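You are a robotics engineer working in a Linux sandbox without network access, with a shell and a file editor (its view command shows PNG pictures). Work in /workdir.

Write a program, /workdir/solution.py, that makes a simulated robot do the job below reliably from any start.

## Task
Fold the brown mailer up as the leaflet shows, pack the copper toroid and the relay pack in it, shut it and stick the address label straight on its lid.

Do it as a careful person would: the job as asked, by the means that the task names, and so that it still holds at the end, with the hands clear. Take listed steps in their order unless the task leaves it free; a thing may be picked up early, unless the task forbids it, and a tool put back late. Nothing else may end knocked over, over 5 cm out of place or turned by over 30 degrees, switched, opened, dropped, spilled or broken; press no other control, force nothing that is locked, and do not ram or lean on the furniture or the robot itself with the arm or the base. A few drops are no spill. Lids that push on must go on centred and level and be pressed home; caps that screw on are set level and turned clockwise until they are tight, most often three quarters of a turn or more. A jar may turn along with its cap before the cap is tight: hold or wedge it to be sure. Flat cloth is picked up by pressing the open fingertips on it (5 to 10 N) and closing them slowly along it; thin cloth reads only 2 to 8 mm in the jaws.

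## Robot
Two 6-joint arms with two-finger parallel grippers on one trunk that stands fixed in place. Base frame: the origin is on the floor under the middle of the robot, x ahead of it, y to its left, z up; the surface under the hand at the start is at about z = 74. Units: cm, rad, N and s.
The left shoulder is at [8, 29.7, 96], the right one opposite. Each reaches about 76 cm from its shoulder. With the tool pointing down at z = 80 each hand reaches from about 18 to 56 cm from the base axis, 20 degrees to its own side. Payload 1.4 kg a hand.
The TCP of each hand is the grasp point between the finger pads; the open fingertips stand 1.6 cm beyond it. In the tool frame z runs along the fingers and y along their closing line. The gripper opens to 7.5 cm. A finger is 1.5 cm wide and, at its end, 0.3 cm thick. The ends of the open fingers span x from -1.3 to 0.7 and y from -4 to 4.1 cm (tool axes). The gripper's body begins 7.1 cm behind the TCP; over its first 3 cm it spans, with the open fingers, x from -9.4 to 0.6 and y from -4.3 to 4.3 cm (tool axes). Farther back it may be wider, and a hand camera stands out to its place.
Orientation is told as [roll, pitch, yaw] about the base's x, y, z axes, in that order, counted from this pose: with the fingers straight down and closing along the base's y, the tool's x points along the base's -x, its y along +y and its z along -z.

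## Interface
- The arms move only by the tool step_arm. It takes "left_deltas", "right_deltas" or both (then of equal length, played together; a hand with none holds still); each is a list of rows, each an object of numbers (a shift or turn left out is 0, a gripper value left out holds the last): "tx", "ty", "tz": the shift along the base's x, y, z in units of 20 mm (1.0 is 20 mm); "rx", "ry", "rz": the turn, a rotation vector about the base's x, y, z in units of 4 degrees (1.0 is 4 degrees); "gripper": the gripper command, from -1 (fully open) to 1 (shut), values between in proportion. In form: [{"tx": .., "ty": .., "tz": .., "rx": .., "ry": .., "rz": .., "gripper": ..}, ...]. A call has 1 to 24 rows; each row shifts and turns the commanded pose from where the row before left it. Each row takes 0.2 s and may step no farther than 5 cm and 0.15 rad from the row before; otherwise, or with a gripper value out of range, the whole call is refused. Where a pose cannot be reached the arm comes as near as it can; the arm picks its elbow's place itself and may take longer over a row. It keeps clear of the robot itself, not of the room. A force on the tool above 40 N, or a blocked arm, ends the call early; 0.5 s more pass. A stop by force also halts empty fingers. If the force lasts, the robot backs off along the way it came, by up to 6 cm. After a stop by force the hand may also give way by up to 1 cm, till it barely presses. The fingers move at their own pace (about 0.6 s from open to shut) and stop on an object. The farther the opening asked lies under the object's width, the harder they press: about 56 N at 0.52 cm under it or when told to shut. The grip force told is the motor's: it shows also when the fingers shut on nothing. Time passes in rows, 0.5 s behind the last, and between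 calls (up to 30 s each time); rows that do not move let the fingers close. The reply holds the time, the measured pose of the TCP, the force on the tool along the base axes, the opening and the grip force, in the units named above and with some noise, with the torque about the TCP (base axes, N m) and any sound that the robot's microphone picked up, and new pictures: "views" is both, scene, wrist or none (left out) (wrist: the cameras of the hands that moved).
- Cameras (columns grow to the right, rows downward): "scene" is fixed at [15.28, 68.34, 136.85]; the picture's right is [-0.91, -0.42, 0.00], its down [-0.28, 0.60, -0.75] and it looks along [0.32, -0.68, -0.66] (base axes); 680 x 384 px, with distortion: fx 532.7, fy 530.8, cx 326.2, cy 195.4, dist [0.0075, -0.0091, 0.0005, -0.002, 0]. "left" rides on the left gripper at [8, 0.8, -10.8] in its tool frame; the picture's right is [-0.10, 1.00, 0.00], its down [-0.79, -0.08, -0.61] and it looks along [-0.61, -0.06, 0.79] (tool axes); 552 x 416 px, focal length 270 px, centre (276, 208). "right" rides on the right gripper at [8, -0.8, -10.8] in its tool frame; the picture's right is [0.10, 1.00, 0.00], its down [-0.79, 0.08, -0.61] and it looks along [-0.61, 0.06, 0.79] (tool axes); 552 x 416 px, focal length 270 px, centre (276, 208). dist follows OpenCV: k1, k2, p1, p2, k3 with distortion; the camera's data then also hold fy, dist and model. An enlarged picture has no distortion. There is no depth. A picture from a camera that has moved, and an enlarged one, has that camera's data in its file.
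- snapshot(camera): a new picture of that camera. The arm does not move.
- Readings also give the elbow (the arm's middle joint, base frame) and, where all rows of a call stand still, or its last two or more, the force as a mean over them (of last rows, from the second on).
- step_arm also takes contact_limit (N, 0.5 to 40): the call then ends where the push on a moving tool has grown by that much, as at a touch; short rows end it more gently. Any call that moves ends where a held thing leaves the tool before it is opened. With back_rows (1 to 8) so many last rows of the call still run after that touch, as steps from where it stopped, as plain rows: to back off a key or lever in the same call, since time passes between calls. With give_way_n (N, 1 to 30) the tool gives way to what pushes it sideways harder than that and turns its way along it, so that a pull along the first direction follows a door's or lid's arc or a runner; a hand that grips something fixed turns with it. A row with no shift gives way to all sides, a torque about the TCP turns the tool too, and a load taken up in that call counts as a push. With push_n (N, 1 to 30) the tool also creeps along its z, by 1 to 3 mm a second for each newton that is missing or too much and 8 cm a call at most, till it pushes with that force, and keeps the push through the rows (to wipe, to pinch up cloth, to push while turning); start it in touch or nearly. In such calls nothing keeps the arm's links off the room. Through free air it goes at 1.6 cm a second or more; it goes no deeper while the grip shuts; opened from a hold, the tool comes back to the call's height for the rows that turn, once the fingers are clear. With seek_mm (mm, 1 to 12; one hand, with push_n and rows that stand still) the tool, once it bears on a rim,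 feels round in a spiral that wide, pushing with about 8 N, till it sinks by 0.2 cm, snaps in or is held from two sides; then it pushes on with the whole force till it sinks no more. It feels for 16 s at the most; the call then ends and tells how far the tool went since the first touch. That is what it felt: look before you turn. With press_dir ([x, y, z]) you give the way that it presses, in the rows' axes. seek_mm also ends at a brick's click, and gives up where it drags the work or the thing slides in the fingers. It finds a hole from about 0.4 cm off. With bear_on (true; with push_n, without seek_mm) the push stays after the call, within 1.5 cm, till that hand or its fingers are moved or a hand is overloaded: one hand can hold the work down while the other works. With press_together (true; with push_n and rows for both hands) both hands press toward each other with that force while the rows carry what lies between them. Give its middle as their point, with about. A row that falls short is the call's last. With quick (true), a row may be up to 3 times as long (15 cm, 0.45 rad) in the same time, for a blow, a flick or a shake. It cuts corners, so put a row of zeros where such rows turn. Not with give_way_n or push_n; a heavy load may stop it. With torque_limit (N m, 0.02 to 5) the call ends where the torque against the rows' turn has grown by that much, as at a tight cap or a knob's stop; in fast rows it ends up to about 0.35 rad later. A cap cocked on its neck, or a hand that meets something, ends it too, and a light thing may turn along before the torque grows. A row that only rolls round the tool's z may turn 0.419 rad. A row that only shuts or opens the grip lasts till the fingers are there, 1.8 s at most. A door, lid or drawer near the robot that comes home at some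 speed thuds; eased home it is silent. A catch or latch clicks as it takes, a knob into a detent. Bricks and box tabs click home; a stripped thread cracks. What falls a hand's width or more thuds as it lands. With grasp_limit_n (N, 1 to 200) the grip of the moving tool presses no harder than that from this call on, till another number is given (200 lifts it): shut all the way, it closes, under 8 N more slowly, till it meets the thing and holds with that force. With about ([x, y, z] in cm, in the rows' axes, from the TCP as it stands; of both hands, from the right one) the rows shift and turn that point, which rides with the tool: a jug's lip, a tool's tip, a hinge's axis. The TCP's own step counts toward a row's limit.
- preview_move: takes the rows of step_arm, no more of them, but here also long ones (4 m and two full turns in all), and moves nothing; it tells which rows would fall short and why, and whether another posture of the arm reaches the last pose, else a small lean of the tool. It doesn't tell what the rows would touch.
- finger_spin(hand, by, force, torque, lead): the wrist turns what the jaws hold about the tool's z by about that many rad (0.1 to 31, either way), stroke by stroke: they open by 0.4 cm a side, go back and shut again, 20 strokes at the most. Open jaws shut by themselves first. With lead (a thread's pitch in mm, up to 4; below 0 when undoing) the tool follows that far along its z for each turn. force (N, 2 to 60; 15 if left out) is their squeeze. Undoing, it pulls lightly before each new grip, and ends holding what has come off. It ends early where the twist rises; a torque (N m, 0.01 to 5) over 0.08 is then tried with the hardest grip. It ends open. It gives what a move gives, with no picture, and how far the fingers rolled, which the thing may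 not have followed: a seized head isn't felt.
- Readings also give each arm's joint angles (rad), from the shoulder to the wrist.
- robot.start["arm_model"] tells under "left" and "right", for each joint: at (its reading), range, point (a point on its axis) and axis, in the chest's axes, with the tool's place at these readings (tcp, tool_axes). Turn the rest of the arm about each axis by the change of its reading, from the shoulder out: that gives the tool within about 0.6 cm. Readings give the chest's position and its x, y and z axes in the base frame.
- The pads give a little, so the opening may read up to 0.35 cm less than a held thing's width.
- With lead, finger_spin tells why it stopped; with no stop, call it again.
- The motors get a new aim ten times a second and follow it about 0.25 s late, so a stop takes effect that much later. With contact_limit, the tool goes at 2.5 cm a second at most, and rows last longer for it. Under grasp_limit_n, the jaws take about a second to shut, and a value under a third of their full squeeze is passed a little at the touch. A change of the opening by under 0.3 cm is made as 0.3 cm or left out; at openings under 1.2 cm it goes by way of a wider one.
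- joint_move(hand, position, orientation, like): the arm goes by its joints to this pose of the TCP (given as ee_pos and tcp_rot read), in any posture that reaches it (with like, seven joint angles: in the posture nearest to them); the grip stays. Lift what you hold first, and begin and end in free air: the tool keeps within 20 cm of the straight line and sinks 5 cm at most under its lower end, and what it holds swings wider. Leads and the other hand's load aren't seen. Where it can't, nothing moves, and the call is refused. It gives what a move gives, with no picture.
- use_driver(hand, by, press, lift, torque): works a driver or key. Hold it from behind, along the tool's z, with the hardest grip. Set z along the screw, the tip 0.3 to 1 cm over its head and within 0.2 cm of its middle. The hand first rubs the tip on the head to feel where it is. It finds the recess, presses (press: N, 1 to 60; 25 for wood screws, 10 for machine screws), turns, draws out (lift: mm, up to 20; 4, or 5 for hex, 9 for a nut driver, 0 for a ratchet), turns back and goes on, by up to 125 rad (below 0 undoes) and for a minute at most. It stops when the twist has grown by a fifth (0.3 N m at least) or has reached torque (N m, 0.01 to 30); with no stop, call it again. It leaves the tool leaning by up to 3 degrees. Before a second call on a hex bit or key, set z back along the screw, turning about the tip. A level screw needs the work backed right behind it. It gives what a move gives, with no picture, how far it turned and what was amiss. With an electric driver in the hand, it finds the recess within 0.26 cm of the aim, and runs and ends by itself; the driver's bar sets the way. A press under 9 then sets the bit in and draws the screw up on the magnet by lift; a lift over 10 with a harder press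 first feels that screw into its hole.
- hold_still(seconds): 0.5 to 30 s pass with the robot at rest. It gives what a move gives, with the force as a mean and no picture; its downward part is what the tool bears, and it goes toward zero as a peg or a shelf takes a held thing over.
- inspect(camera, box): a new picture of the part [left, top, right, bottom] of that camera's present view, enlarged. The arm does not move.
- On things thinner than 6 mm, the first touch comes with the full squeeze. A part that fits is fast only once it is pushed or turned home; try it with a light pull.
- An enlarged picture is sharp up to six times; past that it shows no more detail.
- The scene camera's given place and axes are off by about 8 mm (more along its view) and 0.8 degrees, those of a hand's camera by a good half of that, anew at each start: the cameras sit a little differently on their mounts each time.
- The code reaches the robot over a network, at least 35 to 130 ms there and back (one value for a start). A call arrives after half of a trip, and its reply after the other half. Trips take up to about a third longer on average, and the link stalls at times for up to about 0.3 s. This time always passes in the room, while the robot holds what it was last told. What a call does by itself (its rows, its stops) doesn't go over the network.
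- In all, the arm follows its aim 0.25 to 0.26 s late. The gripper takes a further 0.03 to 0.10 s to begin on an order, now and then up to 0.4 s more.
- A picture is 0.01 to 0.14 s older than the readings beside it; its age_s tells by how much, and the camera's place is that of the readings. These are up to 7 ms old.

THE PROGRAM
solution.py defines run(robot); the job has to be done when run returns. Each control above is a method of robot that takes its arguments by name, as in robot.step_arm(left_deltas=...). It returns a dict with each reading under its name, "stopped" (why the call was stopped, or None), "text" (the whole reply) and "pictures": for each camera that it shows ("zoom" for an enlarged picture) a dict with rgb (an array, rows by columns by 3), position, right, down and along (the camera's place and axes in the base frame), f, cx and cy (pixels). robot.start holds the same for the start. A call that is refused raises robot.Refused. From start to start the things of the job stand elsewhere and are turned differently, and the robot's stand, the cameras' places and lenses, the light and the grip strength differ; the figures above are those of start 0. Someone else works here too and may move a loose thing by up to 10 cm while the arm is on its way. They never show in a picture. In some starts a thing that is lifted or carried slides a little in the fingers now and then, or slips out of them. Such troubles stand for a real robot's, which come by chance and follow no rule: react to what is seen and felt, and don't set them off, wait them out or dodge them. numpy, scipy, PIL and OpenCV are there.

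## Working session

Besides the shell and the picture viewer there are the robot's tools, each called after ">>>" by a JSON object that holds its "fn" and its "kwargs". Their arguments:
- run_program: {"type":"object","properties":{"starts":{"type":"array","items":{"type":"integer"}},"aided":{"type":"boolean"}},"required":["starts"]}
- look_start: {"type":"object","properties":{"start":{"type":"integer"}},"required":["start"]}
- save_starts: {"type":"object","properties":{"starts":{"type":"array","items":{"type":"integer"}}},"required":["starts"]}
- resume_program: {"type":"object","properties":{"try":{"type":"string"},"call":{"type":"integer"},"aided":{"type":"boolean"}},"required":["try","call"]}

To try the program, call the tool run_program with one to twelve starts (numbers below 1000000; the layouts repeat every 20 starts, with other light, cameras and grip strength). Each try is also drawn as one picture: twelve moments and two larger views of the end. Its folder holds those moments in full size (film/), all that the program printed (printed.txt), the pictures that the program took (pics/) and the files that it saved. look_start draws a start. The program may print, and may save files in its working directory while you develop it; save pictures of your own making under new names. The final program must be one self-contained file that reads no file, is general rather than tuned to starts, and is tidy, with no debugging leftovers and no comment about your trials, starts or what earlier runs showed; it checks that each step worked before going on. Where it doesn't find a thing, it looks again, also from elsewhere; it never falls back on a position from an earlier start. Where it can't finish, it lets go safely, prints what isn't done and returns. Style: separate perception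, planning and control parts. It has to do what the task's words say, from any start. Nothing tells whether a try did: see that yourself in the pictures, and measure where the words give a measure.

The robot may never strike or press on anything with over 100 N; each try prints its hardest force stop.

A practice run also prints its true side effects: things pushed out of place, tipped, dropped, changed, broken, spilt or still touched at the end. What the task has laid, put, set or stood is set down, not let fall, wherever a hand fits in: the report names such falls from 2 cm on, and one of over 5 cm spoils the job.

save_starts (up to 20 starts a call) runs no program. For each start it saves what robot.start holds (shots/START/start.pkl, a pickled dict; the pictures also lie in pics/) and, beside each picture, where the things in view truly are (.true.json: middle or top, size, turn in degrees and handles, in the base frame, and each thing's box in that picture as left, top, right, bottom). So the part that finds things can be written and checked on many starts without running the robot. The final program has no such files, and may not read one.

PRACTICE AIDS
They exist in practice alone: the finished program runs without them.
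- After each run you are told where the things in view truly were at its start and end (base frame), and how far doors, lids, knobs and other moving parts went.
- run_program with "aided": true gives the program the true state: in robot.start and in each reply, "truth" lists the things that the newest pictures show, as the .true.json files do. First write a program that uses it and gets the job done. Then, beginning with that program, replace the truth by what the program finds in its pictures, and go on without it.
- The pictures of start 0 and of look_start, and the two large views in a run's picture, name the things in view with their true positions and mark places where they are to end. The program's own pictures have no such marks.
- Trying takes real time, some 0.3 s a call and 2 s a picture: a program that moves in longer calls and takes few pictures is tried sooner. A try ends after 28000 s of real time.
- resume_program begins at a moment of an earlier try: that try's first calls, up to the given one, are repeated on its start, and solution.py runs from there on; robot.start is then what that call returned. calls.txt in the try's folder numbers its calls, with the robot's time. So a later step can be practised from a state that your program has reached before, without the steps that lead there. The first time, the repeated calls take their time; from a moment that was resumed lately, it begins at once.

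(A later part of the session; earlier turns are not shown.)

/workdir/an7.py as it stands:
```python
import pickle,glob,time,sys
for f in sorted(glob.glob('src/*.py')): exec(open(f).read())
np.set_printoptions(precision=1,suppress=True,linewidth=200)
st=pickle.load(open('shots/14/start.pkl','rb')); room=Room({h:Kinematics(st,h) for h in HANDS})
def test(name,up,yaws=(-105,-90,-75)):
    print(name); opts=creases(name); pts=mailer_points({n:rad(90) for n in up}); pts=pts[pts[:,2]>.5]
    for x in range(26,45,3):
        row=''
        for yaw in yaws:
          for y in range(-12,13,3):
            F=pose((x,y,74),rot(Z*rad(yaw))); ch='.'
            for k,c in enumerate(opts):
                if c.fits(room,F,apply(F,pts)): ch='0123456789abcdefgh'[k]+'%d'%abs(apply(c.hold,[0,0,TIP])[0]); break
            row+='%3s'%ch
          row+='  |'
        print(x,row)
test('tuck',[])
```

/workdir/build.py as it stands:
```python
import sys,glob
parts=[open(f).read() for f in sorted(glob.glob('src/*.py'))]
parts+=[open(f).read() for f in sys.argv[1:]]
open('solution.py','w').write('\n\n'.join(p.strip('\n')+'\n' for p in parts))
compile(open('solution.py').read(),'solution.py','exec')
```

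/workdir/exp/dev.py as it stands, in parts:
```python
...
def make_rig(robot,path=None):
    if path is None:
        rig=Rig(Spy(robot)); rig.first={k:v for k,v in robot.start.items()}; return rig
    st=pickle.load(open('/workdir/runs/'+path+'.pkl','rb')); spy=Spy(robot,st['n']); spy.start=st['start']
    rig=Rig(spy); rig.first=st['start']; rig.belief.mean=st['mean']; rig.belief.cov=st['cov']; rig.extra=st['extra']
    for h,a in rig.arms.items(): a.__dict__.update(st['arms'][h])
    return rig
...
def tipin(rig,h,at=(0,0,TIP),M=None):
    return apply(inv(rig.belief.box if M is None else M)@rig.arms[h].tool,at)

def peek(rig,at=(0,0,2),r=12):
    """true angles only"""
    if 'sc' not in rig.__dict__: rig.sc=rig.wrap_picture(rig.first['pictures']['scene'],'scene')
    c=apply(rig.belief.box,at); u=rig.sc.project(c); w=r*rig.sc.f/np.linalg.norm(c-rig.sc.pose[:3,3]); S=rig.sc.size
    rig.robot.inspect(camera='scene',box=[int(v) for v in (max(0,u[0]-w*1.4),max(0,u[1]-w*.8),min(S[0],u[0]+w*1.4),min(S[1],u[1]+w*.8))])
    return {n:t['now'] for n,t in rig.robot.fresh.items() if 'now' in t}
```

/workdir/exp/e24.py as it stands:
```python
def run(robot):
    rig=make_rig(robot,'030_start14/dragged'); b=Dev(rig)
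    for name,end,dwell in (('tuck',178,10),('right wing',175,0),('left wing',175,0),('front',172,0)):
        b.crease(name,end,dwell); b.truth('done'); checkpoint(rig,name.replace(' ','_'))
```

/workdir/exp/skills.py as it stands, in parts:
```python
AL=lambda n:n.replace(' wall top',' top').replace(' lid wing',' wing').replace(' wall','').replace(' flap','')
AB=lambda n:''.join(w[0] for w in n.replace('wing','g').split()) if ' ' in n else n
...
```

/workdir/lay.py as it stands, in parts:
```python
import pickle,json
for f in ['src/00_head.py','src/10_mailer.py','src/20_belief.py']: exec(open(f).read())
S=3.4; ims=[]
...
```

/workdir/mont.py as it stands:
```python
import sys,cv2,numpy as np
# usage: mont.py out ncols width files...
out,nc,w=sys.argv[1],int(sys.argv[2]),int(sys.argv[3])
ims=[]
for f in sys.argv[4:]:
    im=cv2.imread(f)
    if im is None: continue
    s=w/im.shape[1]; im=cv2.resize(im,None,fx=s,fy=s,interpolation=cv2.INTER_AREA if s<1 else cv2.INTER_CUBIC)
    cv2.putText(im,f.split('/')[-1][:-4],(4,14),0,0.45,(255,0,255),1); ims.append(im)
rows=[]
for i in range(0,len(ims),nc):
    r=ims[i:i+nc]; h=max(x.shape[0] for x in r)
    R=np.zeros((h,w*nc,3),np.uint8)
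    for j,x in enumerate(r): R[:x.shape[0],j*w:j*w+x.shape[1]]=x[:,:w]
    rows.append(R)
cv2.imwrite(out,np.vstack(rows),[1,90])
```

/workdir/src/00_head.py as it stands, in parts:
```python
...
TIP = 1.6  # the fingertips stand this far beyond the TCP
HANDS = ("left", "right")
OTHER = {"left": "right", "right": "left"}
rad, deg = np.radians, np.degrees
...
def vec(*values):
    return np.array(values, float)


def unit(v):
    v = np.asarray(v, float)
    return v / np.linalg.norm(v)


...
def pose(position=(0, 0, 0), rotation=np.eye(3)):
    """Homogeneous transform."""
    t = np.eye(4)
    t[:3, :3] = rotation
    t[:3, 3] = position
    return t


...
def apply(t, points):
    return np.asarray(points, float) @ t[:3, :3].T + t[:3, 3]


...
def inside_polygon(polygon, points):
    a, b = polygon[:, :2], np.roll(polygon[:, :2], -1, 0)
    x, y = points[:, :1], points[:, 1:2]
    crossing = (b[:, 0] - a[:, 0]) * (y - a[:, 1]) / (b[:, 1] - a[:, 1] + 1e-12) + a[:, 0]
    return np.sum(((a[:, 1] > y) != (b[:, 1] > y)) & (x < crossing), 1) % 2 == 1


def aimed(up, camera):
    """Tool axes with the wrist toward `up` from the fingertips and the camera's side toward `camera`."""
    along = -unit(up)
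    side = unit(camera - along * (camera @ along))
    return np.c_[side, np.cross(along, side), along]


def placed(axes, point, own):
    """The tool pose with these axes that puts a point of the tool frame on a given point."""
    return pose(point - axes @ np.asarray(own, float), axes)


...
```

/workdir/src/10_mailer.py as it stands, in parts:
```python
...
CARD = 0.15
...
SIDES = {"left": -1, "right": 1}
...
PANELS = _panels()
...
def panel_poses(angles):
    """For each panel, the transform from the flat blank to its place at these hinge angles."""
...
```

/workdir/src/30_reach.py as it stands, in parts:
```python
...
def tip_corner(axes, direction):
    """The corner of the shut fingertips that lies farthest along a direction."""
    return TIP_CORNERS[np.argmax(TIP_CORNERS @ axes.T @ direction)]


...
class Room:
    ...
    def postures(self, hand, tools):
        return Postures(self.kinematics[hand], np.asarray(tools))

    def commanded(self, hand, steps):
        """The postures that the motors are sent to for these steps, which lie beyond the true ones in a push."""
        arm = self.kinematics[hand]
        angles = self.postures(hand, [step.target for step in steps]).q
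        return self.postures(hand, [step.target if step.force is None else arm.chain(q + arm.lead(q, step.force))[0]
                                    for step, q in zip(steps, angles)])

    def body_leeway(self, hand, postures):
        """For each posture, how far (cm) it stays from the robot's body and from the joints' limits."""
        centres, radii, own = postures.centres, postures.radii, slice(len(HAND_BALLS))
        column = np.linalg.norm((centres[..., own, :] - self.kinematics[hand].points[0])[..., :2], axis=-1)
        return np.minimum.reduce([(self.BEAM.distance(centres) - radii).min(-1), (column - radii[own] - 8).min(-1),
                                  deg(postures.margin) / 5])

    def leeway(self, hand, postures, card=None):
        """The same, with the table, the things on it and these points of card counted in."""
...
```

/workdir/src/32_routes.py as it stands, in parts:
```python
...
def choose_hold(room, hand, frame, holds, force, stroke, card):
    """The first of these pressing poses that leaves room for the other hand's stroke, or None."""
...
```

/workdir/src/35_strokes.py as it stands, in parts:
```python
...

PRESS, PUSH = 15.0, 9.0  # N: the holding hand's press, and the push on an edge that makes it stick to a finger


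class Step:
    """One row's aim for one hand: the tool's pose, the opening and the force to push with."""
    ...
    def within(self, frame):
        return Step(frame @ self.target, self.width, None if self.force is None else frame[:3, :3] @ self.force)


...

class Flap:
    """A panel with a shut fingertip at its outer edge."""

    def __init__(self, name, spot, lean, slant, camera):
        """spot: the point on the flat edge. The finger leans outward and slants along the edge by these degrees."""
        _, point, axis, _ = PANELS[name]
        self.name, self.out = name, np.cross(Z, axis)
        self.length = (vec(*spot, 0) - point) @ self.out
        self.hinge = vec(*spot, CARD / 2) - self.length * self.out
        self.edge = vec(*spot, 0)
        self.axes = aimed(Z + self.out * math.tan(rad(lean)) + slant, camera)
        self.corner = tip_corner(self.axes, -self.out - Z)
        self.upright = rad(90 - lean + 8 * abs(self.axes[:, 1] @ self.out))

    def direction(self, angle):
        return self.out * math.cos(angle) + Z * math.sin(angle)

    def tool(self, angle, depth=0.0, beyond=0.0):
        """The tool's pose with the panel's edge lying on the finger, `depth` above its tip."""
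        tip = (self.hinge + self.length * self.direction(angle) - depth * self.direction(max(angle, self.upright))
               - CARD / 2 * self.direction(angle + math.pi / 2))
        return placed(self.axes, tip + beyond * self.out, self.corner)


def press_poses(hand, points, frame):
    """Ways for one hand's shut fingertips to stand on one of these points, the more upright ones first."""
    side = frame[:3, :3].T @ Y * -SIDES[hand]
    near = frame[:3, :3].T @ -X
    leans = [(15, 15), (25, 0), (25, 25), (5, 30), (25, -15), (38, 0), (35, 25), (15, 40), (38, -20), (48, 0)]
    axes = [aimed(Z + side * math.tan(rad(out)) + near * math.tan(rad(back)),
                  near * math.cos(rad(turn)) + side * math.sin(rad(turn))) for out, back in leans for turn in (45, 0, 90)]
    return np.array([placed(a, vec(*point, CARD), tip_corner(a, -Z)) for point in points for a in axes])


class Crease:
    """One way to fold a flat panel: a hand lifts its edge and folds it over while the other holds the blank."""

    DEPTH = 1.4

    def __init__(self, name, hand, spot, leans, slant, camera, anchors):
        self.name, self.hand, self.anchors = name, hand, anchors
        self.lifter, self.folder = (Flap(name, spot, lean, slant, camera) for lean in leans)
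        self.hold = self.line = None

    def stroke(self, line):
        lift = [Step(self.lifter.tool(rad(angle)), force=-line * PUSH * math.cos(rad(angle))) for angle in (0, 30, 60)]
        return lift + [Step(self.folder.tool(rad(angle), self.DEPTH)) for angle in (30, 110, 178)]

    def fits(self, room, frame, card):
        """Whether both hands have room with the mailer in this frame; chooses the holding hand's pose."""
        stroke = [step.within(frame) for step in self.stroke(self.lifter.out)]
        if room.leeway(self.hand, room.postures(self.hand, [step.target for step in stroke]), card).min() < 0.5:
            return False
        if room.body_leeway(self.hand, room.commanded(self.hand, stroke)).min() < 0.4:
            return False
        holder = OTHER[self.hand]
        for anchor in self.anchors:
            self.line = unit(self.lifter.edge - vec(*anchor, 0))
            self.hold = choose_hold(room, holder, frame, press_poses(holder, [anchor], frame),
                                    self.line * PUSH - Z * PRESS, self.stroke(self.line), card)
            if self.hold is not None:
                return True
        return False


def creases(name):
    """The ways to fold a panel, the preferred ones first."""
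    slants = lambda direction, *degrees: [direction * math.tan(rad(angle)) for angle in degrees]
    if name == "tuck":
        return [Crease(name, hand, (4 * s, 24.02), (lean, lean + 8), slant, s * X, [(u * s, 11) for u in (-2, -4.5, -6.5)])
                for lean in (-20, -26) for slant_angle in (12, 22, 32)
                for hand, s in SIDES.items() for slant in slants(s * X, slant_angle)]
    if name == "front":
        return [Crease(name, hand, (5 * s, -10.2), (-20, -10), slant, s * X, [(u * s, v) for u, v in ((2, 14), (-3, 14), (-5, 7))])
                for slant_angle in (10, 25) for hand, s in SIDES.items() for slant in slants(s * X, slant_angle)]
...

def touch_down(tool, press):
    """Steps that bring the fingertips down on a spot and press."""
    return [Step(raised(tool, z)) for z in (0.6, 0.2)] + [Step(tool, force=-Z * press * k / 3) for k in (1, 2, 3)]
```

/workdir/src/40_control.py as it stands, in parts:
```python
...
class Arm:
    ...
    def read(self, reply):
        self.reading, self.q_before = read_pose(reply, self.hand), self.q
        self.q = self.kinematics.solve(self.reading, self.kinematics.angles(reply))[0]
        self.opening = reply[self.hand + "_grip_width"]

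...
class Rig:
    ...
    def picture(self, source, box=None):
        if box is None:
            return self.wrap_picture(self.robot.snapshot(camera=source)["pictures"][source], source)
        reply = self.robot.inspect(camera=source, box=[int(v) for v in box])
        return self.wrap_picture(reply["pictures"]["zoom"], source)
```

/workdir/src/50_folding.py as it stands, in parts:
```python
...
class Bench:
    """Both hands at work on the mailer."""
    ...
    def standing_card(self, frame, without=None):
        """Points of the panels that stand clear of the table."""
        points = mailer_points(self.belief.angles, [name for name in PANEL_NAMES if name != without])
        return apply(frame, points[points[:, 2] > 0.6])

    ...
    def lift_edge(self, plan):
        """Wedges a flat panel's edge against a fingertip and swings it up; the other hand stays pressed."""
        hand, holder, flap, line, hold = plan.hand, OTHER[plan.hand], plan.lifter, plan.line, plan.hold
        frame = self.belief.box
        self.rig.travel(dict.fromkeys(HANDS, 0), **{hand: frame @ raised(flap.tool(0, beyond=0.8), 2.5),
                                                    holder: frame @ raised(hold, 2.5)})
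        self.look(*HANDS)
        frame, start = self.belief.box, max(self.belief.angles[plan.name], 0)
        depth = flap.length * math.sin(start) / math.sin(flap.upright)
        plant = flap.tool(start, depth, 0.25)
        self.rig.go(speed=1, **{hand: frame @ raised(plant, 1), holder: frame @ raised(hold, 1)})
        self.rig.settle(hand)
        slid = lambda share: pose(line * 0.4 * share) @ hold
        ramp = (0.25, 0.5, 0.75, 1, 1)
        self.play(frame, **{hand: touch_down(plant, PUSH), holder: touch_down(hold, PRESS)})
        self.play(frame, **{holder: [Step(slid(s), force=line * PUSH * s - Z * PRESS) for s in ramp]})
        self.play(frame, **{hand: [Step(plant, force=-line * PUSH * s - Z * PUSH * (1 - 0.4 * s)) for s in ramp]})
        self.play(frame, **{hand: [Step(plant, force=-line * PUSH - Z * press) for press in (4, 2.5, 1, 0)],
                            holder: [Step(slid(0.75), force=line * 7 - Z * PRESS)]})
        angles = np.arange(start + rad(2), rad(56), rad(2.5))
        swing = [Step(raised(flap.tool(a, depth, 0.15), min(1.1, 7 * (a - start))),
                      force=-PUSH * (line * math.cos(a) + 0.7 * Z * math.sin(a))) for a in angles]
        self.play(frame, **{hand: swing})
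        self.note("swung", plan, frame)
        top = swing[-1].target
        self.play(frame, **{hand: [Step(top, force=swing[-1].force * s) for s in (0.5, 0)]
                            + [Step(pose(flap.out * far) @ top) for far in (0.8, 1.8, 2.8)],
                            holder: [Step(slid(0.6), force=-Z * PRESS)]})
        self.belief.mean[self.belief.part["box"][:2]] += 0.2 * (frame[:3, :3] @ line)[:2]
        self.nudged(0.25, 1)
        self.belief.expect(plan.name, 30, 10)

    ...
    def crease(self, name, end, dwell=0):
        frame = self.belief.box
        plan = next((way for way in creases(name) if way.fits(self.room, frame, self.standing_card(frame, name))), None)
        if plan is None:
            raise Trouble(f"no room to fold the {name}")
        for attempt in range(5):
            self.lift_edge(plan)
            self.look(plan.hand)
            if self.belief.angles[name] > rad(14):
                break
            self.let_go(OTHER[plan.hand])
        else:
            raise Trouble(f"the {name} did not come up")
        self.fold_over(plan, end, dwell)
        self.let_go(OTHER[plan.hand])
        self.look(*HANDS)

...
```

```bash
cd /workdir && python3 - <<'EOF'
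s=open('src/35_strokes.py').read()
a=s.index('class Flap:'); b=s.index('def press_poses')
s=s[:a]+'''class Flap:
    """A panel with the flat face of the shut fingers at a spot of its outer edge."""

    def __init__(self, name, spot, normal, side, lean, slant):
        """normal: the way the edge faces. The finger leans that way, and slants to one side, by these degrees."""
        _, point, axis, _ = PANELS[name]
        self.out, self.normal, self.edge = np.cross(Z, axis), normal, vec(*spot, 0)
        self.length = (self.edge - point) @ self.out
        self.hinge = vec(*spot, CARD / 2) - self.length * self.out
        side = unit(side - normal * (side @ normal))
        self.axes = aimed(Z + normal * math.tan(rad(lean)) + side * math.tan(rad(slant)), side)
        self.corner = tip_corner(self.axes, -normal - Z)
        self.face = Z * math.cos(rad(lean) - FACE_SLOPE) + normal * math.sin(rad(lean) - FACE_SLOPE)

    def direction(self, angle):
        return self.out * math.cos(angle) + Z * math.sin(angle)

    def tool(self, angle, depth=0.0, beyond=0.0):
        """The tool's pose with the panel's edge lying on the finger, `depth` above its tip."""
        along = self.direction(angle)
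        inward = along if along @ self.out < self.face @ self.out else self.face
        tip = self.hinge + self.length * along - depth * inward - CARD / 2 * self.direction(angle + math.pi / 2)
        return placed(self.axes, tip + beyond * self.normal, self.corner)

    def thrust(self, line, angle):
        """A push along a line in the flat panel, swung up with it."""
        across = line @ self.out
        return -PUSH * (line + across * (self.out * (math.cos(angle) - 1) + 0.7 * Z * math.sin(angle)))


'''+s[b:]
a=s.index('class Crease:'); b=s.index('def touch_down')
s=s[:a]+'''class Crease:
    """One way to fold a flat panel: a hand lifts its edge and folds it over while the other holds the blank."""

    DEPTH = 1.4

    def __init__(self, name, hand, lifter, folder, anchor):
        self.name, self.hand, self.lifter, self.folder, self.anchor = name, hand, lifter, folder, anchor
        self.line, self.hold = unit(lifter.edge - vec(*anchor, 0)), None
        self.stroke = [Step(lifter.tool(a), force=lifter.thrust(self.line, a)) for a in rad([0, 30, 60])]
        self.stroke += [Step(folder.tool(a, self.DEPTH)) for a in rad([30, 110, 178])]

    def fits(self, room, frame, card):
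        """Whether both hands have room with the mailer in this frame; chooses the holding hand's pose."""
        stroke, holder = [step.within(frame) for step in self.stroke], OTHER[self.hand]
        if (room.leeway(self.hand, room.postures(self.hand, [step.target for step in stroke]), card).min() < 0.5
                or room.body_leeway(self.hand, room.commanded(self.hand, stroke)).min() < 0.4):
            return False
        self.hold = choose_hold(room, holder, frame, press_poses(holder, [self.anchor], frame),
                                self.line * PUSH - Z * PRESS, self.stroke, card)
        return self.hold is not None


def creases(name):
    """The ways to fold a panel, the preferred ones first."""
    def way(hand, spot, normal, side, slant, anchor, fold_spot=None, fold_lean=5):
        lifter = Flap(name, spot, normal, side, OVERHANG, slant)
        return Crease(name, hand, lifter, Flap(name, fold_spot or spot, lifter.out, side, fold_lean, slant), anchor)

    if name == "tuck":
        return [way(hand, (6.27 * s, 23.61), vec(0.556 * s, 0.831, 0), s * X, slant, (u * s, v), (4.5 * s, 24.02), lean)
                for lean in (-12, -22) for slant in (12, 22, 30) for u, v in ((-2.2, 11), (-3.8, 11))
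                for hand, s in SIDES.items()]
    if name == "front":
        return [way(hand, (5 * s, -10.2), -Y, s * X, slant, (u * s, v), fold_lean=-10)
                for u, v in ((3, 12), (0, 14), (-3, 14)) for slant in (10, 22) for hand, s in SIDES.items()]
    hand = name.split()[0]
    s = SIDES[hand]
    if name.endswith("wing"):
        return [way(hand, (12.44 * s, 15.2), s * X, -Y, slant, (u * s, v))
                for u, v in ((-10.5, 14.5), (-4.5, 14), (-5, 11), (-10.5, 8)) for slant in (12, 22, 32)]
    return [way(hand, (20.58 * s, -2.4), s * X, -Y, slant, (u * s, -1.5)) for u in (-5, -7) for slant in (12, 22, 0)]


'''+s[b:]
s=s.replace("PRESS, PUSH = 15.0, 9.0  # N: the holding hand's press, and the push on an edge that makes it stick to a finger","PRESS, PUSH = 15.0, 9.0  # N: the holding hand's press, and the push on an edge that makes it stick to a finger\nOVERHANG = -20  # degrees: the lean of a finger that lifts an edge\nFACE_SLOPE = rad(8)  # of the fingers' outer faces")
open('src/35_strokes.py','w').write(s)
s=open('src/50_folding.py').read()
s=s.replace("depth = flap.length * math.sin(start) / math.sin(flap.upright)","depth = flap.length * math.sin(start) / flap.face[2]")
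s=s.replace('''min(1.1, 7 * (a - start))),
                      force=-PUSH * (line * math.cos(a) + 0.7 * Z * math.sin(a))) for a in angles]''','''min(1.1, 7 * (a - start))), force=flap.thrust(line, a))
                 for a in angles]''')
s=s.replace("Step(pose(flap.out * far) @ top)","Step(pose(flap.normal * far) @ top)")
s=s.replace('''        plan = next((way for way in creases(name) if way.fits(self.room, frame, self.standing_card(frame, name))), None)
''','''        card, angles = self.standing_card(frame, name), self.belief.angles
        plan = next((way for way in creases(name) if lies_flat(way.anchor, angles) and way.fits(self.room, frame, card)), None)
''')
open('src/50_folding.py','w').write(s)
s=open('src/10_mailer.py').read()
s+='''

def lies_flat(spot, angles):
    """Whether this spot of the blank still lies on the table."""
    poses, point = panel_poses(angles), vec(*spot, CARD / 2)[None]
    return any(inside_polygon(PANELS[name][3], point)[0] and apply(poses[name], point)[0, 2] < 0.6 for name in PANELS)
'''
open('src/10_mailer.py','w').write(s)
s=open('an7.py').read()
s=s.replace("ch='0123456789abcdefgh'[k]+'%d'%abs(apply(c.hold,[0,0,TIP])[0])","ch=str(k)").replace("if c.fits(","if lies_flat(c.anchor,{n:rad(90) for n in up}) and c.fits(").replace("test('tuck',[])","test('tuck',[]); test('right wing',['tuck']); test('left wing',['tuck','right wing']); test('front',['tuck','right wing','left wing'])").replace("range(26,45,3)","range(29,42,3)")
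open('an7.py','w').write(s)
EOF
time python3 an7.py; python3 build.py exp/dev.py exp/skills.py exp/e24.py
```

```text
tuck
29   1  1  1  1  3  3  3  3  5  |  7  6  6  6  6  6  6  6  6  |  4  2  2  2  2  0  0  0  0  |
32   1  1  1  3  3  3  3  5  5  |  7  7  7  6  6  6  6  6  6  |  4  4  2  2  2  2  0  0  0  |
35   3  3  3  3  3  3  5  5  6  |  7  7  7  7  8  6  6  6  6  |  7  4  4  2  2  2  2  2  2  |
38   3  3  3  3  5  5  9  9 21  |  7  9  9 20 20 20  8  8  6  | 20  8  8  4  4  2  2  2  2  |
41   7  7  7  9  9 21 21  .  .  | 23 23 21 23  . 22 20 22 22  |  .  . 20 20  8  8  6  6  6  |
right wing
29   1  1  1  1  1  1  1  1  1  |  1  1  1  1  1  1  1  1  2  |  1  1  1  1  1  1  1  2  2  |
32   1  1  1  1  1  1  1  1  2  |  1  1  1  1  1  1  1  2  2  |  1  1  1  1  1  1  2  2  .  |
35   1  1  1  1  1  1  1  2  2  |  1  1  1  1  1  1  2  2  .  |  1  1  1  1  1  2  2  .  .  |
38   1  1  1  1  1  1  2  2  .  |  1  1  1  1  1  2  2  .  .  |  1  1  1  1  2  2  .  .  .  |
41   1  1  1  1  2  2  .  .  .  |  1  1  1  2  2  2  .  .  .  |  1  1  2  2  2  .  .  .  .  |
left wing
29   8  8  4  4  4  4  4  4  4  | 11  7  7  7  4  7  7  7  7  |  7  7  7  7  7  7  4  4  4  |
32   .  8  8  4  4  4  4  4  4  |  8  8  7  4  4  7  7  7  7  |  8  7  7  7  7  7  4  4  4  |
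35   .  .  8  8  4  4  4  4  4  |  .  8  8  4  4  4  7  7  7  |  8  8  7  7  7  4  4  4  4  |
38   .  .  .  8  5  4  4  4  5  |  .  .  8  8  4  4  7  7  7  |  .  8  8  7  7  7  4  4  4  |
41   .  .  .  .  5  5  5  5  5  |  .  .  .  8  8  8  7  7  7  |  .  .  .  8  8  7  7  7  7  |
front
29   2  2  2  2  2  2  2  2  2  |  .  .  .  .  .  .  .  .  .  |  3  3  3  3  3  3  3  3  3  |
32   2  2  2  2  2  2  2  2  2  |  1  1  2  2  2  2  2  0  0  |  2  2  2  2  2  2  2  2  2  |
35   2  2  2  2  2  2  2  2  2  |  2  1  2  2  2  2  2  0  3  |  2  2  2  2  2  2  2  2  3  |
38   2  2  2  2  2  2  2  2  2  |  2  2  2  2  2  2  2  3  3  |  2  2  2  2  2  2  3  3  3  |
41   .  2  2  2  2  2  2  2  2  |  2  2  2  2  6  3  3  3  3  |  2  2  2  2  3  3  3  3  .  |
real	0m24.935s
user	0m20.866s
sys	0m4.131s
```

>>> {"fn": "resume_program", "kwargs": {"try": "030_start14", "call": 36, "aided": true}}

```text
start 14: the program crashed; ended at 170 s after 85 calls; force stops 0; side effects: none; picture: runs/044_start14/film.png
truly, at the start (base frame, cm): brown mailer middle [38.2, 2.4, 74.1], turned -85.0 degrees; copper toroid middle [48.5, 26.3, 74.8], turned 20.0 degrees; brown mailer inside top [38.6, 2.4, 74.3], turned -85.0 degrees; relay pack middle [32.5, 27.2, 74.8], turned -124.0 degrees; address label middle [57.9, -29.0, 81.6], turned -109.0 degrees; brown mailer left wall top middle [36.9, 17.1, 74.1], turned to -0.0 degrees (shut 90.0, open 0.0); brown mailer left inner wall middle [36.7, 20.1, 74.1], turned to -0.0 degrees (shut 90.0, open 0.0); brown mailer left outer wall middle [37.2, 14.0, 74.1], turned to -0.0 degrees (shut 90.0, open 0.0); brown mailer right front ear middle [32.0, -8.7, 74.1], turned to -0.0 degrees (shut 90.0, open 0.0); brown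 mailer left front ear middle [30.2, 12.1, 74.1], turned to -0.0 degrees (shut 90.0, open 0.0); brown mailer front wall middle [31.0, 1.7, 74.1], turned to 0.0 degrees (shut 90.0, open 0.0); brown mailer left back ear middle [44.5, 13.4, 74.1], turned to 0.0 degrees (shut 90.0, open 0.0); brown mailer right outer wall middle [39.3, -9.2, 74.1], turned to -0.0 degrees (shut 90.0, open 0.0); brown mailer right wall top middle [39.5, -12.4, 74.1], turned to -0.0 degrees (shut 90.0, open 0.0); brown mailer right inner wall middle [39.8, -15.4, 74.1], turned to -0.0 degrees (shut 90.0, open 0.0); brown mailer left lid wing middle [51.8, 13.3, 74.1], turned to 0.0 degrees (shut 90.0, open 0.0)
truly, at the end (base frame, cm): brown mailer middle [33.4, 0.8, 74.2], turned -107.0 degrees; copper toroid middle [48.5, 26.3, 74.8], turned 20.0 degrees; brown mailer inside top [33.8, 0.7, 74.3], turned -107.0 degrees; relay pack middle [32.5, 27.2, 74.8], turned -124.0 degrees; address label middle [57.9, -29.0, 81.6], turned -109.0 degrees; brown mailer lid middle [47.4, -3.3, 74.2], turned to 0.0 degrees (shut 90.0, open 0.0); brown mailer left lid wing middle [50.1, 6.0, 74.2], turned to 0.5 degrees (shut 90.0, open 0.0); brown mailer back wall middle [40.5, -1.3, 74.1], turned to 0.0 degrees (shut 90.0, open 0.0); brown mailer left back ear middle [43.3, 8.8, 74.2], turned to 0.6 degrees (shut 90.0, open 0.0); brown mailer tuck flap middle [53.9, -5.2, 74.2], turned to -0.0 degrees (shut 90.0, open 0.0); brown mailer right lid wing middle [44.6, -12.6, 74.2], turned to 0.5 degrees (shut 90.0, open 0.0); brown mailer left outer wall middle [36.7, 12.0, 74.2], turned to 0.0 degrees (shut 90.0, open 0.0); brown mailer left wall top middle [37.6, 15.0, 74.2], turned to 0.2 degrees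 (shut 90.0, open 0.0); brown mailer right back ear middle [37.3, -11.2, 74.2], turned to 0.1 degrees (shut 90.0, open 0.0); brown mailer left inner wall middle [38.5, 17.9, 74.2], turned to -0.0 degrees (shut 90.0, open 0.0); brown mailer front wall middle [26.4, 2.9, 74.2], turned to 0.1 degrees (shut 90.0, open 0.0)
truly, parts that move: brown mailer left wall top turns from 90 (shut) to 0 (open) degrees: -0 at the start, -0 to 0.2 on the way, 0.2 at the end; brown mailer left inner wall turns from 90 (shut) to 0 (open) degrees: -0 at the start, -0 to -0 on the way, -0 at the end; brown mailer left outer wall turns from 90 (shut) to 0 (open) degrees: -0 at the start, -0 to 0.1 on the way, 0 at the end; brown mailer right front ear turns from 90 (shut) to 0 (open) degrees: -0 at the start, -0 to 0.1 on the way, 0.1 at the end; brown mailer left front ear turns from 90 (shut) to 0 (open) degrees: -0 at the start, -0 to -0 on the way, 0 at the end; brown mailer front wall turns from 90 (shut) to 0 (open) degrees: 0 at the start, 0 to 0.1 on the way, 0.1 at the end; brown mailer left back ear turns from 90 (shut) to 0 (open) degrees: 0 at the start, 0 to 0.6 on the way, 0.6 at the end; brown mailer right outer wall turns from 90 (shut) to 0 (open) degrees: -0 at the start, -0 to -0 on the way, -0 at the end
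1 look n 141 box 34.11 -1.25 -95.8 true [34.3, -1.1, 74.2] -96.0 0  t 67.7
   swung tuck right tip r 4.91/4.73 angle 45 true 11.0 hold [-3.75 11.57  0.49]
2 look n 67 box 33.96 -1.10 -96.7 true [34.1, -0.8, 74.2] -97.0 0  t 85.8
3 look n 143 box 33.91 -1.03 -96.9 true [34.1, -0.9, 74.2] -97.0 0  t 88.5
   swung tuck right tip r 4.61/4.73 angle 43 true 9.4 hold [-3.75 11.57  0.49]
4 look n 65 box 33.59 -0.64 -98.9 true [33.8, -0.4, 74.2] -99.0 0  t 106.5
5 look n 140 box 33.71 -0.49 -99.1 true [33.8, -0.4, 74.1] -99.0 0  t 109.2
   swung tuck right tip r 4.73/4.73 angle 44 true 10.8 hold [-3.75 11.57  0.49]
6 look n 64 box 33.50 -0.31 -100.9 true [33.7, -0.1, 74.2] -101.0 0  t 127.3
7 look n 134 box 33.60 -0.24 -101.0 true [33.7, -0.1, 74.2] -101.0 0  t 130.0
   swung tuck right tip r 2.32/4.73 angle 120 true 0.2 hold [-3.75 11.57  0.49]
8 look n 59 box 33.56 -0.02 -103.0 true [33.7, 0.2, 74.2] -103.0 0  t 148.1
9 look n 136 box 33.60 0.06 -103.1 true [33.7, 0.2, 74.2] -103.0 0  t 150.7
   swung tuck right tip r 4.34/4.73 angle 44 true 11.0 hold [-3.75 11.57  0.49]
10 look n 64 box 33.22 0.55 -106.3 true [33.4, 0.8, 74.2] -106.0 0  t 168.7
Traceback (most recent call last):
  File "solution.py", line 1228, in run
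    b.crease(name,end,dwell); b.truth('done'); checkpoint(rig,name.replace(' ','_'))
    ~~~~~~~~^^^^^^^^^^^^^^^^
  File "solution.py", line 1101, in crease
    raise Trouble(f"the {name} did not come up")
<run_path>.Trouble: the tuck did not come up
```

```bash
cd /workdir && ls runs/044_start14/pics | head -30; python3 - <<'EOF'
import json,glob
for f in sorted(glob.glob('/workdir/runs/044_start14/pics/*zoom*.json'))[:3]: print(f,open(f).read()[:300])
EOF
python3 mont.py v/a.jpg 2 640 $(ls runs/044_start14/pics/*zoom*.png runs/044_start14/pics/*zoom*.jpg 2>/dev/null | head -4)
```

```text
047_right.json
047_right.png
049_left.json
049_left.png
050_right.json
050_right.png
064_zoom.json
064_zoom.png
066_right.json
066_right.png
069_left.json
069_left.png
070_right.json
070_right.png
084_zoom.json
084_zoom.png
086_right.json
086_right.png
089_left.json
089_left.png
090_right.json
090_right.png
104_zoom.json
104_zoom.png
106_right.json
106_right.png
109_left.json
109_left.png
110_right.json
110_right.png
/workdir/runs/044_start14/pics/064_zoom.json {"position": [6.0, 135.36, 178.82], "right": [-0.9613, -0.2754, 0.0], "down": [-0.1499, 0.5232, -0.8389], "along": [0.231, -0.8065, -0.5442], "f": 7073.7, "cx": 653.4, "cy": 84.7, "age_s": 0.074}
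/workdir/runs/044_start14/pics/084_zoom.json {"position": [6.0, 135.36, 178.82], "right": [-0.9613, -0.2754, 0.0], "down": [-0.1499, 0.5232, -0.8389], "along": [0.231, -0.8065, -0.5442], "f": 7328.6, "cx": 637.0, "cy": 73.9, "age_s": 0.062}
/workdir/runs/044_start14/pics/104_zoom.json {"position": [6.0, 135.36, 178.82], "right": [-0.9613, -0.2754, 0.0], "down": [-0.1499, 0.5232, -0.8389], "along": [0.231, -0.8065, -0.5442], "f": 7073.7, "cx": 613.3, "cy": 84.7, "age_s": 0.063}
```

View /workdir/v/a.jpg

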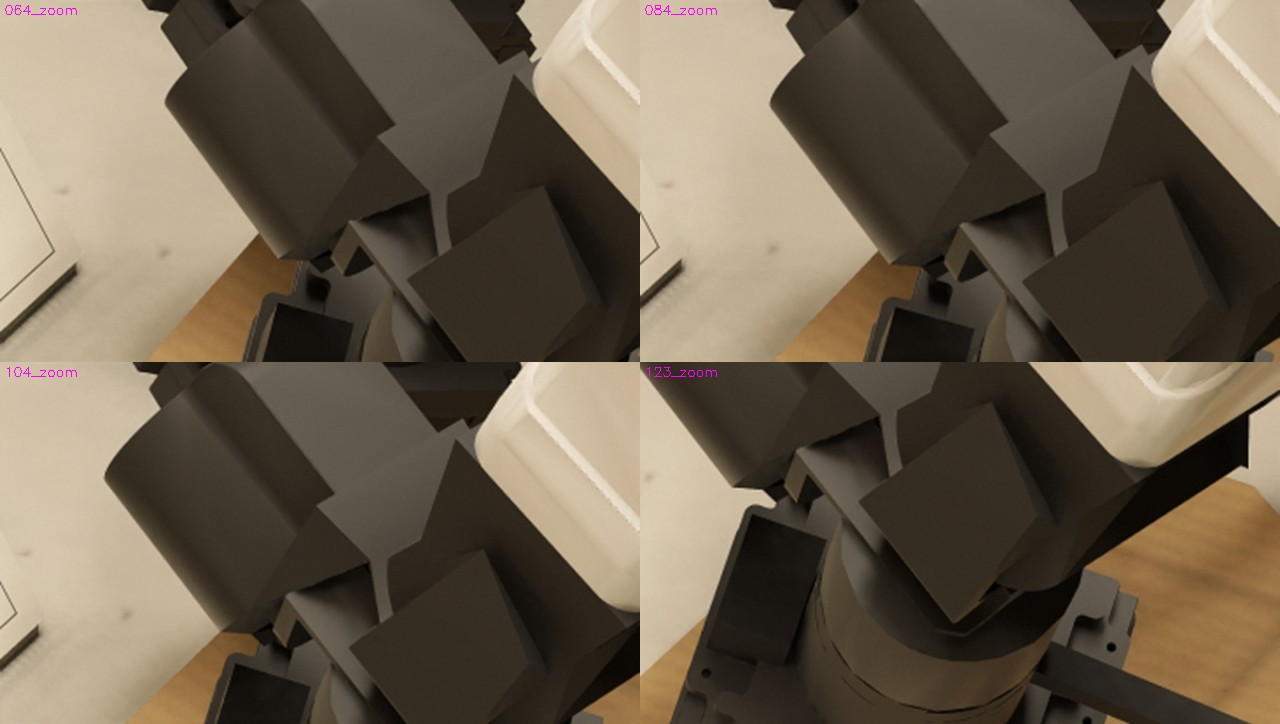

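```bash
cd /workdir && cat > exp/e26.py <<'EOF'
class D2(Dev):
    k=0
    def play(s,frame,**paths):
        h=s.plan.hand
        if len(paths.get(h,[]))>12:
            P=paths[h]
            for i in range(0,len(P),4): s.play(frame,**{h:P[i:i+4]})
            return
        Bench.play(s,frame,**paths); tip=tipin(s.rig,h,s.plan.lifter.corner,frame); s.k+=1
        T=peek(s.rig,(0,15,0),14)
        if s.k in(7,10): 
            for g in HANDS: cv2.imwrite('z%02d_%s.png'%(s.k,g),s.rig.picture(g).rgb[...,::-1])
        print(s.k,'tip',tip,'hold',tipin(s.rig,OTHER[h],(0,0,TIP),frame),'F',s.rig.reply[h+'_wrist_force'],s.rig.reply[OTHER[h]+'_wrist_force'],{AB(AL(n)):v for n,v in T.items() if abs(v)>.7},s.rig.robot.fresh.get('brown mailer',{}).get('tilt'))
def run(robot):
    rig=make_rig(robot,'030_start14/dragged'); b=D2(rig); F=rig.belief.box
    b.plan=plan=next(w for w in creases('tuck') if w.fits(b.room,F,b.standing_card(F,'tuck'))); print(plan.hold,plan.anchor)
    b.lift_edge(plan)
EOF
python3 build.py exp/dev.py exp/skills.py exp/e26.py
```

```text
(no output)
```

>>> {"fn": "resume_program", "kwargs": {"try": "030_start14", "call": 36, "aided": true}}

```text
start 14: the program ran to its end; ended at 90 s after 35 calls; force stops 0; side effects: order lid is still touched; picture: runs/045_start14/film.png
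truly, at the start (base frame, cm): brown mailer middle [38.2, 2.4, 74.1], turned -85.0 degrees; copper toroid middle [48.5, 26.3, 74.8], turned 20.0 degrees; brown mailer inside top [38.6, 2.4, 74.3], turned -85.0 degrees; relay pack middle [32.5, 27.2, 74.8], turned -124.0 degrees; address label middle [57.9, -29.0, 81.6], turned -109.0 degrees; brown mailer left wall top middle [36.9, 17.1, 74.1], turned to -0.0 degrees (shut 90.0, open 0.0); brown mailer left inner wall middle [36.7, 20.1, 74.1], turned to -0.0 degrees (shut 90.0, open 0.0); brown mailer left outer wall middle [37.2, 14.0, 74.1], turned to -0.0 degrees (shut 90.0, open 0.0); brown mailer right front ear middle [32.0, -8.7, 74.1], turned to -0.0 degrees (shut 90.0, open 0.0); brown mailer left front ear middle [30.2, 12.1, 74.1], turned to -0.0 degrees (shut 90.0, open 0.0); brown mailer front wall middle [31.0, 1.7, 74.1], turned to 0.0 degrees (shut 90.0, open 0.0); brown mailer left back ear middle [44.5, 13.4, 74.1], turned to 0.0 degrees (shut 90.0, open 0.0); brown mailer right outer wall middle [39.3, -9.2, 74.1], turned to -0.0 degrees (shut 90.0, open 0.0); brown mailer right wall top middle [39.5, -12.4, 74.1], turned to -0.0 degrees (shut 90.0, open 0.0); brown mailer right inner wall middle [39.8, -15.4, 74.1], turned to -0.0 degrees (shut 90.0, open 0.0); brown mailer left lid wing middle [51.8, 13.3, 74.1], turned to 0.0 degrees (shut 90.0, open 0.0)
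truly, at the end (base frame, cm): brown mailer middle [34.0, -0.6, 74.2], turned -98.0 degrees; copper toroid middle [48.5, 26.3, 74.8], turned 20.0 degrees; relay pack middle [32.5, 27.2, 74.8], turned -124.0 degrees; address label middle [57.9, -29.0, 81.6], turned -109.0 degrees; brown mailer lid middle [48.4, -2.7, 74.1], turned to 0.1 degrees (shut 90.0, open 0.0); brown mailer back wall middle [41.3, -1.7, 74.1], turned to 0.1 degrees (shut 90.0, open 0.0); brown mailer left lid wing middle [49.8, 6.9, 74.2], turned to 0.4 degrees (shut 90.0, open 0.0); brown mailer left back ear middle [42.6, 8.7, 74.2], turned to 0.5 degrees (shut 90.0, open 0.0); brown mailer tuck flap middle [55.2, -3.7, 74.2], turned to 0.0 degrees (shut 90.0, open 0.0); brown mailer right lid wing middle [47.0, -12.3, 74.2], turned to 0.1 degrees (shut 90.0, open 0.0); brown mailer left outer wall middle [35.7, 10.9, 74.2], turned to 0.1 degrees (shut 90.0, open 0.0); brown mailer left wall top middle [36.1, 14.0, 74.2], turned to 0.2 degrees (shut 90.0, open 0.0); brown mailer right back ear middle [39.6, -12.0, 74.2], turned to 0.2 degrees (shut 90.0, open 0.0); brown mailer left inner wall middle [36.6, 17.0, 74.2], turned to -0.0 degrees (shut 90.0, open 0.0); brown mailer front wall middle [26.8, 0.4, 74.2], turned to 0.1 degrees (shut 90.0, open 0.0); brown mailer left front ear middle [28.4, 10.8, 74.2], turned to 0.0 degrees (shut 90.0, open 0.0)
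truly, parts that move: brown mailer left wall top turns from 90 (shut) to 0 (open) degrees: -0 at the start, -0 to 0.2 on the way, 0.2 at the end; brown mailer left inner wall turns from 90 (shut) to 0 (open) degrees: -0 at the start, -0 to -0 on the way, -0 at the end; brown mailer left outer wall turns from 90 (shut) to 0 (open) degrees: -0 at the start, -0 to 0.1 on the way, 0.1 at the end; brown mailer right front ear turns from 90 (shut) to 0 (open) degrees: -0 at the start, -0 to 0.1 on the way, 0.1 at the end; brown mailer left front ear turns from 90 (shut) to 0 (open) degrees: -0 at the start, -0 to -0 on the way, 0 at the end; brown mailer front wall turns from 90 (shut) to 0 (open) degrees: 0 at the start, 0 to 0.1 on the way, 0.1 at the end; brown mailer left back ear turns from 90 (shut) to 0 (open) degrees: 0 at the start, 0 to 0.5 on the way, 0.5 at the end; brown mailer right outer wall turns from 90 (shut) to 0 (open) degrees: -0 at the start, -0 to -0 on the way, -0 at the end
[[ 0.3  -0.81  0.49 -4.55]
 [-0.91 -0.09  0.41 10.91]
 [-0.29 -0.57 -0.77  1.71]
 [ 0.    0.    0.    1.  ]] (-3.8, 11)
1 look n 137 box 34.13 -1.24 -95.9 true [34.3, -1.1, 74.2] -96.0 0  t 67.9
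1 tip [ 6.46 23.44 -0.15] hold [-4.04 11.07  0.06] F [-2.1, -0.9, 12.8] [0.0, 1.1, 13.9] {} 0
2 tip [ 6.47 23.45 -0.17] hold [-3.83 11.62  0.15] F [-1.7, -1.7, 11.9] [-12.1, 10.1, 15.9] {} 0
3 tip [ 6.15 23.18 -0.19] hold [-3.81 11.64  0.16] F [5.7, -5.3, 2.9] [-10.7, 10.3, 17.0] {} 0
4 tip [ 6.03 23.29 -0.03] hold [-3.79 11.55  0.13] F [9.5, -4.0, -0.6] [0.3, -0.5, 11.6] {} 0
5 tip [ 6.19 23.08  0.29] hold [-3.77 11.5   0.13] F [7.0, -7.1, -4.9] [0.2, 0.6, 11.8] {'tuck': 3.3} 0
6 tip [ 6.26 22.97  0.93] hold [-3.76 11.43  0.17] F [15.2, -3.3, -5.3] [-0.2, 1.1, 12.1] {'lid': 1.7, 'tuck': 5.7} 0
7 tip [ 6.35 22.75  1.58] hold [-3.71 11.36  0.19] F [16.6, -2.2, -4.7] [0.1, 2.4, 12.2] {'lid': 4.0, 'tuck': 7.3} 0
8 tip [ 6.49 22.49  2.12] hold [-3.67 11.3   0.22] F [17.5, -2.1, -4.7] [-0.7, 2.4, 12.1] {'lid': 5.8, 'tuck': 8.8} 0
9 tip [ 6.58 22.22  2.86] hold [-3.65 11.23  0.27] F [16.4, -0.9, -3.4] [-1.3, 2.6, 13.5] {'lid': 8.3, 'tuck': 10.3} 0
10 tip [ 6.55 22.19  2.98] hold [-3.65 11.22  0.28] F [16.9, -2.5, -4.2] [-0.5, 2.8, 11.9] {'lid': 8.8, 'tuck': 10.3} 0
   swung tuck right tip r 4.40/4.73 angle 41 true 10.3 hold [-3.75 11.57  0.49]
11 tip [ 7.87 24.13  5.06] hold [-3.93 11.01  0.09] F [-9.7, -3.7, 1.6] [1.9, -2.2, 7.8] {} 0
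```

```bash
cd /workdir && python3 - <<'EOF'
s=open('src/35_strokes.py').read()
s=s.replace('''        return [way(hand, (6.27 * s, 23.61), vec(0.556 * s, 0.831, 0), s * X, slant, (u * s, v), (4.5 * s, 24.02), lean)
                for lean in (-12, -22) for slant in (12, 22, 30) for u, v in ((-2.2, 11), (-3.8, 11))
                for hand, s in SIDES.items()]''','''        return [way(hand, (6.86 * s, 23.02), vec(0.831 * s, 0.556, 0), -Y, slant, (u * s, v), (4.5 * s, 24.02), lean)
                for lean in (-12, -22) for slant in (10, 20) for u, v in ((-6.5, 14.2), (-9.5, 13.5))
                for hand, s in SIDES.items()]''')
s=s.replace('''        lifter = Flap(name, spot, normal, side, OVERHANG, slant)
        return Crease(name, hand, lifter, Flap(name, fold_spot or spot, lifter.out, side, fold_lean, slant), anchor)
''','''        lifter = Flap(name, spot, normal, side, OVERHANG, slant)
        side = unit(side + normal * 0.01)
        return Crease(name, hand, lifter, Flap(name, fold_spot or spot, lifter.out, side, fold_lean, slant), anchor)
''')
open('src/35_strokes.py','w').write(s)
s=open('an7.py').read()
s=s.replace("; test('right wing',['tuck']); test('left wing',['tuck','right wing']); test('front',['tuck','right wing','left wing'])","")
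open('an7.py','w').write(s)
EOF
time python3 an7.py; python3 build.py exp/dev.py exp/skills.py exp/e24.py
```

```text
tuck
29   1  1  1  1  1  1  2  2  2  |  1  1  1  1  0  0  0  0  0  |  3  3  3  0  0  0  0  0  0  |
32   1  1  1  1  1  5  4  2  2  |  1  1  1  4  4  4  0  0  0  |  3  3  4  4  0  0  0  0  0  |
35   1  1  1  5  5  5 12 12  4  |  1  5  5  5  .  4  4  4  0  |  5 13 13  4  4  4  0  0  0  |
38   5  5  5  5  .  .  .  . 14  |  5 13  .  .  .  .  . 12  4  | 15  .  .  .  .  4  4  4  4  |
41   7  5  .  .  .  .  .  .  .  |  .  .  .  .  .  .  .  .  .  |  .  .  .  .  .  .  .  4  6  |
real	0m2.993s
user	0m2.650s
sys	0m0.434s
```

```bash
cd /workdir && python3 - <<'EOF'
s=open('src/35_strokes.py').read()
s=s.replace('''        side = unit(side + normal * 0.01)
''','').replace("vec(0.831 * s, 0.556, 0), -Y, slant,","vec(0.831 * s, 0.556, 0), s * X - 2 * Y, slant,").replace("for slant in (10, 20) for u, v in ((-6.5","for slant in (10, 20, 28) for u, v in ((-6.5")
open('src/35_strokes.py','w').write(s)
EOF
python3 build.py exp/dev.py exp/skills.py exp/e24.py
```

```text
(no output)
```

>>> {"fn": "resume_program", "kwargs": {"try": "030_start14", "call": 36, "aided": true}}

```text
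start 14: the program crashed; ended at 95 s after 26 calls; force stops 1, the hardest at 40 N; side effects: order lid is still touched; picture: runs/046_start14/film.png
truly, at the start (base frame, cm): brown mailer middle [38.2, 2.4, 74.1], turned -85.0 degrees; copper toroid middle [48.5, 26.3, 74.8], turned 20.0 degrees; brown mailer inside top [38.6, 2.4, 74.3], turned -85.0 degrees; relay pack middle [32.5, 27.2, 74.8], turned -124.0 degrees; address label middle [57.9, -29.0, 81.6], turned -109.0 degrees; brown mailer left wall top middle [36.9, 17.1, 74.1], turned to -0.0 degrees (shut 90.0, open 0.0); brown mailer left inner wall middle [36.7, 20.1, 74.1], turned to -0.0 degrees (shut 90.0, open 0.0); brown mailer left outer wall middle [37.2, 14.0, 74.1], turned to -0.0 degrees (shut 90.0, open 0.0); brown mailer right front ear middle [32.0, -8.7, 74.1], turned to -0.0 degrees (shut 90.0, open 0.0); brown mailer left front ear middle [30.2, 12.1, 74.1], turned to -0.0 degrees (shut 90.0, open 0.0); brown mailer front wall middle [31.0, 1.7, 74.1], turned to 0.0 degrees (shut 90.0, open 0.0); brown mailer left back ear middle [44.5, 13.4, 74.1], turned to 0.0 degrees (shut 90.0, open 0.0); brown mailer right outer wall middle [39.3, -9.2, 74.1], turned to -0.0 degrees (shut 90.0, open 0.0); brown mailer right wall top middle [39.5, -12.4, 74.1], turned to -0.0 degrees (shut 90.0, open 0.0); brown mailer right inner wall middle [39.8, -15.4, 74.1], turned to -0.0 degrees (shut 90.0, open 0.0); brown mailer left lid wing middle [51.8, 13.3, 74.1], turned to 0.0 degrees (shut 90.0, open 0.0)
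truly, at the end (base frame, cm): brown mailer middle [34.4, -1.2, 74.2], turned -96.0 degrees; copper toroid middle [48.5, 26.3, 74.8], turned 20.0 degrees; brown mailer inside top [34.7, -1.3, 74.3], turned -96.0 degrees; relay pack middle [32.5, 27.2, 74.8], turned -124.0 degrees; address label middle [57.9, -29.0, 81.6], turned -109.0 degrees; brown mailer left lid wing middle [49.8, 7.0, 74.2], turned to 0.6 degrees (shut 90.0, open 0.0); brown mailer left back ear middle [42.5, 8.4, 74.2], turned to 0.7 degrees (shut 90.0, open 0.0); brown mailer lid middle [48.8, -2.7, 74.1], turned to 0.0 degrees (shut 90.0, open 0.0); brown mailer tuck flap middle [55.6, -3.4, 74.2], turned to 0.3 degrees (shut 90.0, open 0.0); brown mailer right lid wing middle [47.8, -12.3, 74.2], turned to 0.2 degrees (shut 90.0, open 0.0); brown mailer back wall middle [41.7, -2.0, 74.2], turned to -0.1 degrees (shut 90.0, open 0.0); brown mailer left outer wall middle [35.5, 10.4, 74.2], turned to 0.4 degrees (shut 90.0, open 0.0); brown mailer left wall top middle [35.8, 13.5, 74.2], turned to 0.2 degrees (shut 90.0, open 0.0); brown mailer right back ear middle [40.5, -12.3, 74.2], turned to 0.1 degrees (shut 90.0, open 0.0); brown mailer left inner wall middle [36.1, 16.5, 74.2], turned to -0.0 degrees (shut 90.0, open 0.0); brown mailer left front ear middle [28.2, 9.9, 74.2], turned to 0.2 degrees (shut 90.0, open 0.0)
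truly, parts that move: brown mailer left wall top turns from 90 (shut) to 0 (open) degrees: -0 at the start, -0 to 0.2 on the way, 0.2 at the end; brown mailer left inner wall turns from 90 (shut) to 0 (open) degrees: -0 at the start, -0 to -0 on the way, -0 at the end; brown mailer left outer wall turns from 90 (shut) to 0 (open) degrees: -0 at the start, -0 to 0.5 on the way, 0.4 at the end; brown mailer right front ear turns from 90 (shut) to 0 (open) degrees: -0 at the start, -0 to 0.1 on the way, 0.1 at the end; brown mailer left front ear turns from 90 (shut) to 0 (open) degrees: -0 at the start, -0 to 0.2 on the way, 0.2 at the end; brown mailer front wall turns from 90 (shut) to 0 (open) degrees: 0 at the start, 0 to 0 on the way, 0 at the end; brown mailer left back ear turns from 90 (shut) to 0 (open) degrees: 0 at the start, 0 to 0.7 on the way, 0.7 at the end; brown mailer right outer wall turns from 90 (shut) to 0 (open) degrees: -0 at the start, -0 to -0 on the way, -0 at the end
1 look n 122 box 34.12 -1.22 -95.8 true [34.3, -1.1, 74.2] -96.0 0  t 67.5
   swung tuck right tip r 2.31/4.14 angle 98 true 0.3 hold [-6.22 13.68  0.32]
2 look n 62 box 34.22 -1.40 -95.6 true [34.4, -1.2, 74.2] -96.0 0 lbe=0/0 t 85.6
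3 look n 134 box 34.34 -1.41 -95.7 true [34.4, -1.2, 74.2] -96.0 0 lbe=0/0 tuck=0/1 t 88.1
   [62] stopped in row 5 (right hand): the force on the tool passed its limit at 40 N (the readings are from after the stop); the commanded pose is now the measured one
stopped: stopped in row 5 (right hand): the force on the tool passed its limit at 40 N (the readings are from after the stop); the commanded pose is now the measured one
Traceback (most recent call last):
  File "solution.py", line 1228, in run
    b.crease(name,end,dwell); b.truth('done'); checkpoint(rig,name.replace(' ','_'))
    ~~~~~~~~^^^^^^^^^^^^^^^^
  File "solution.py", line 1095, in crease
    self.lift_edge(plan)
    ~~~~~~~~~~~~~~^^^^^^
  File "solution.py", line 1044, in lift_edge
    self.play(frame, **{hand: touch_down(plant, PUSH), holder: touch_down(hold, PRESS)})
    ~~~~~~~~~^^^^^^^^^^^^^^^^^^^^^^^^^^^^^^^^^^^^^^^^^^^^^^^^^^^^^^^^^^^^^^^^^^^^^^^^^^^
  File "solution.py", line 1014, in play
    raise Trouble("a hand was stopped")
<run_path>.Trouble: a hand was stopped
```

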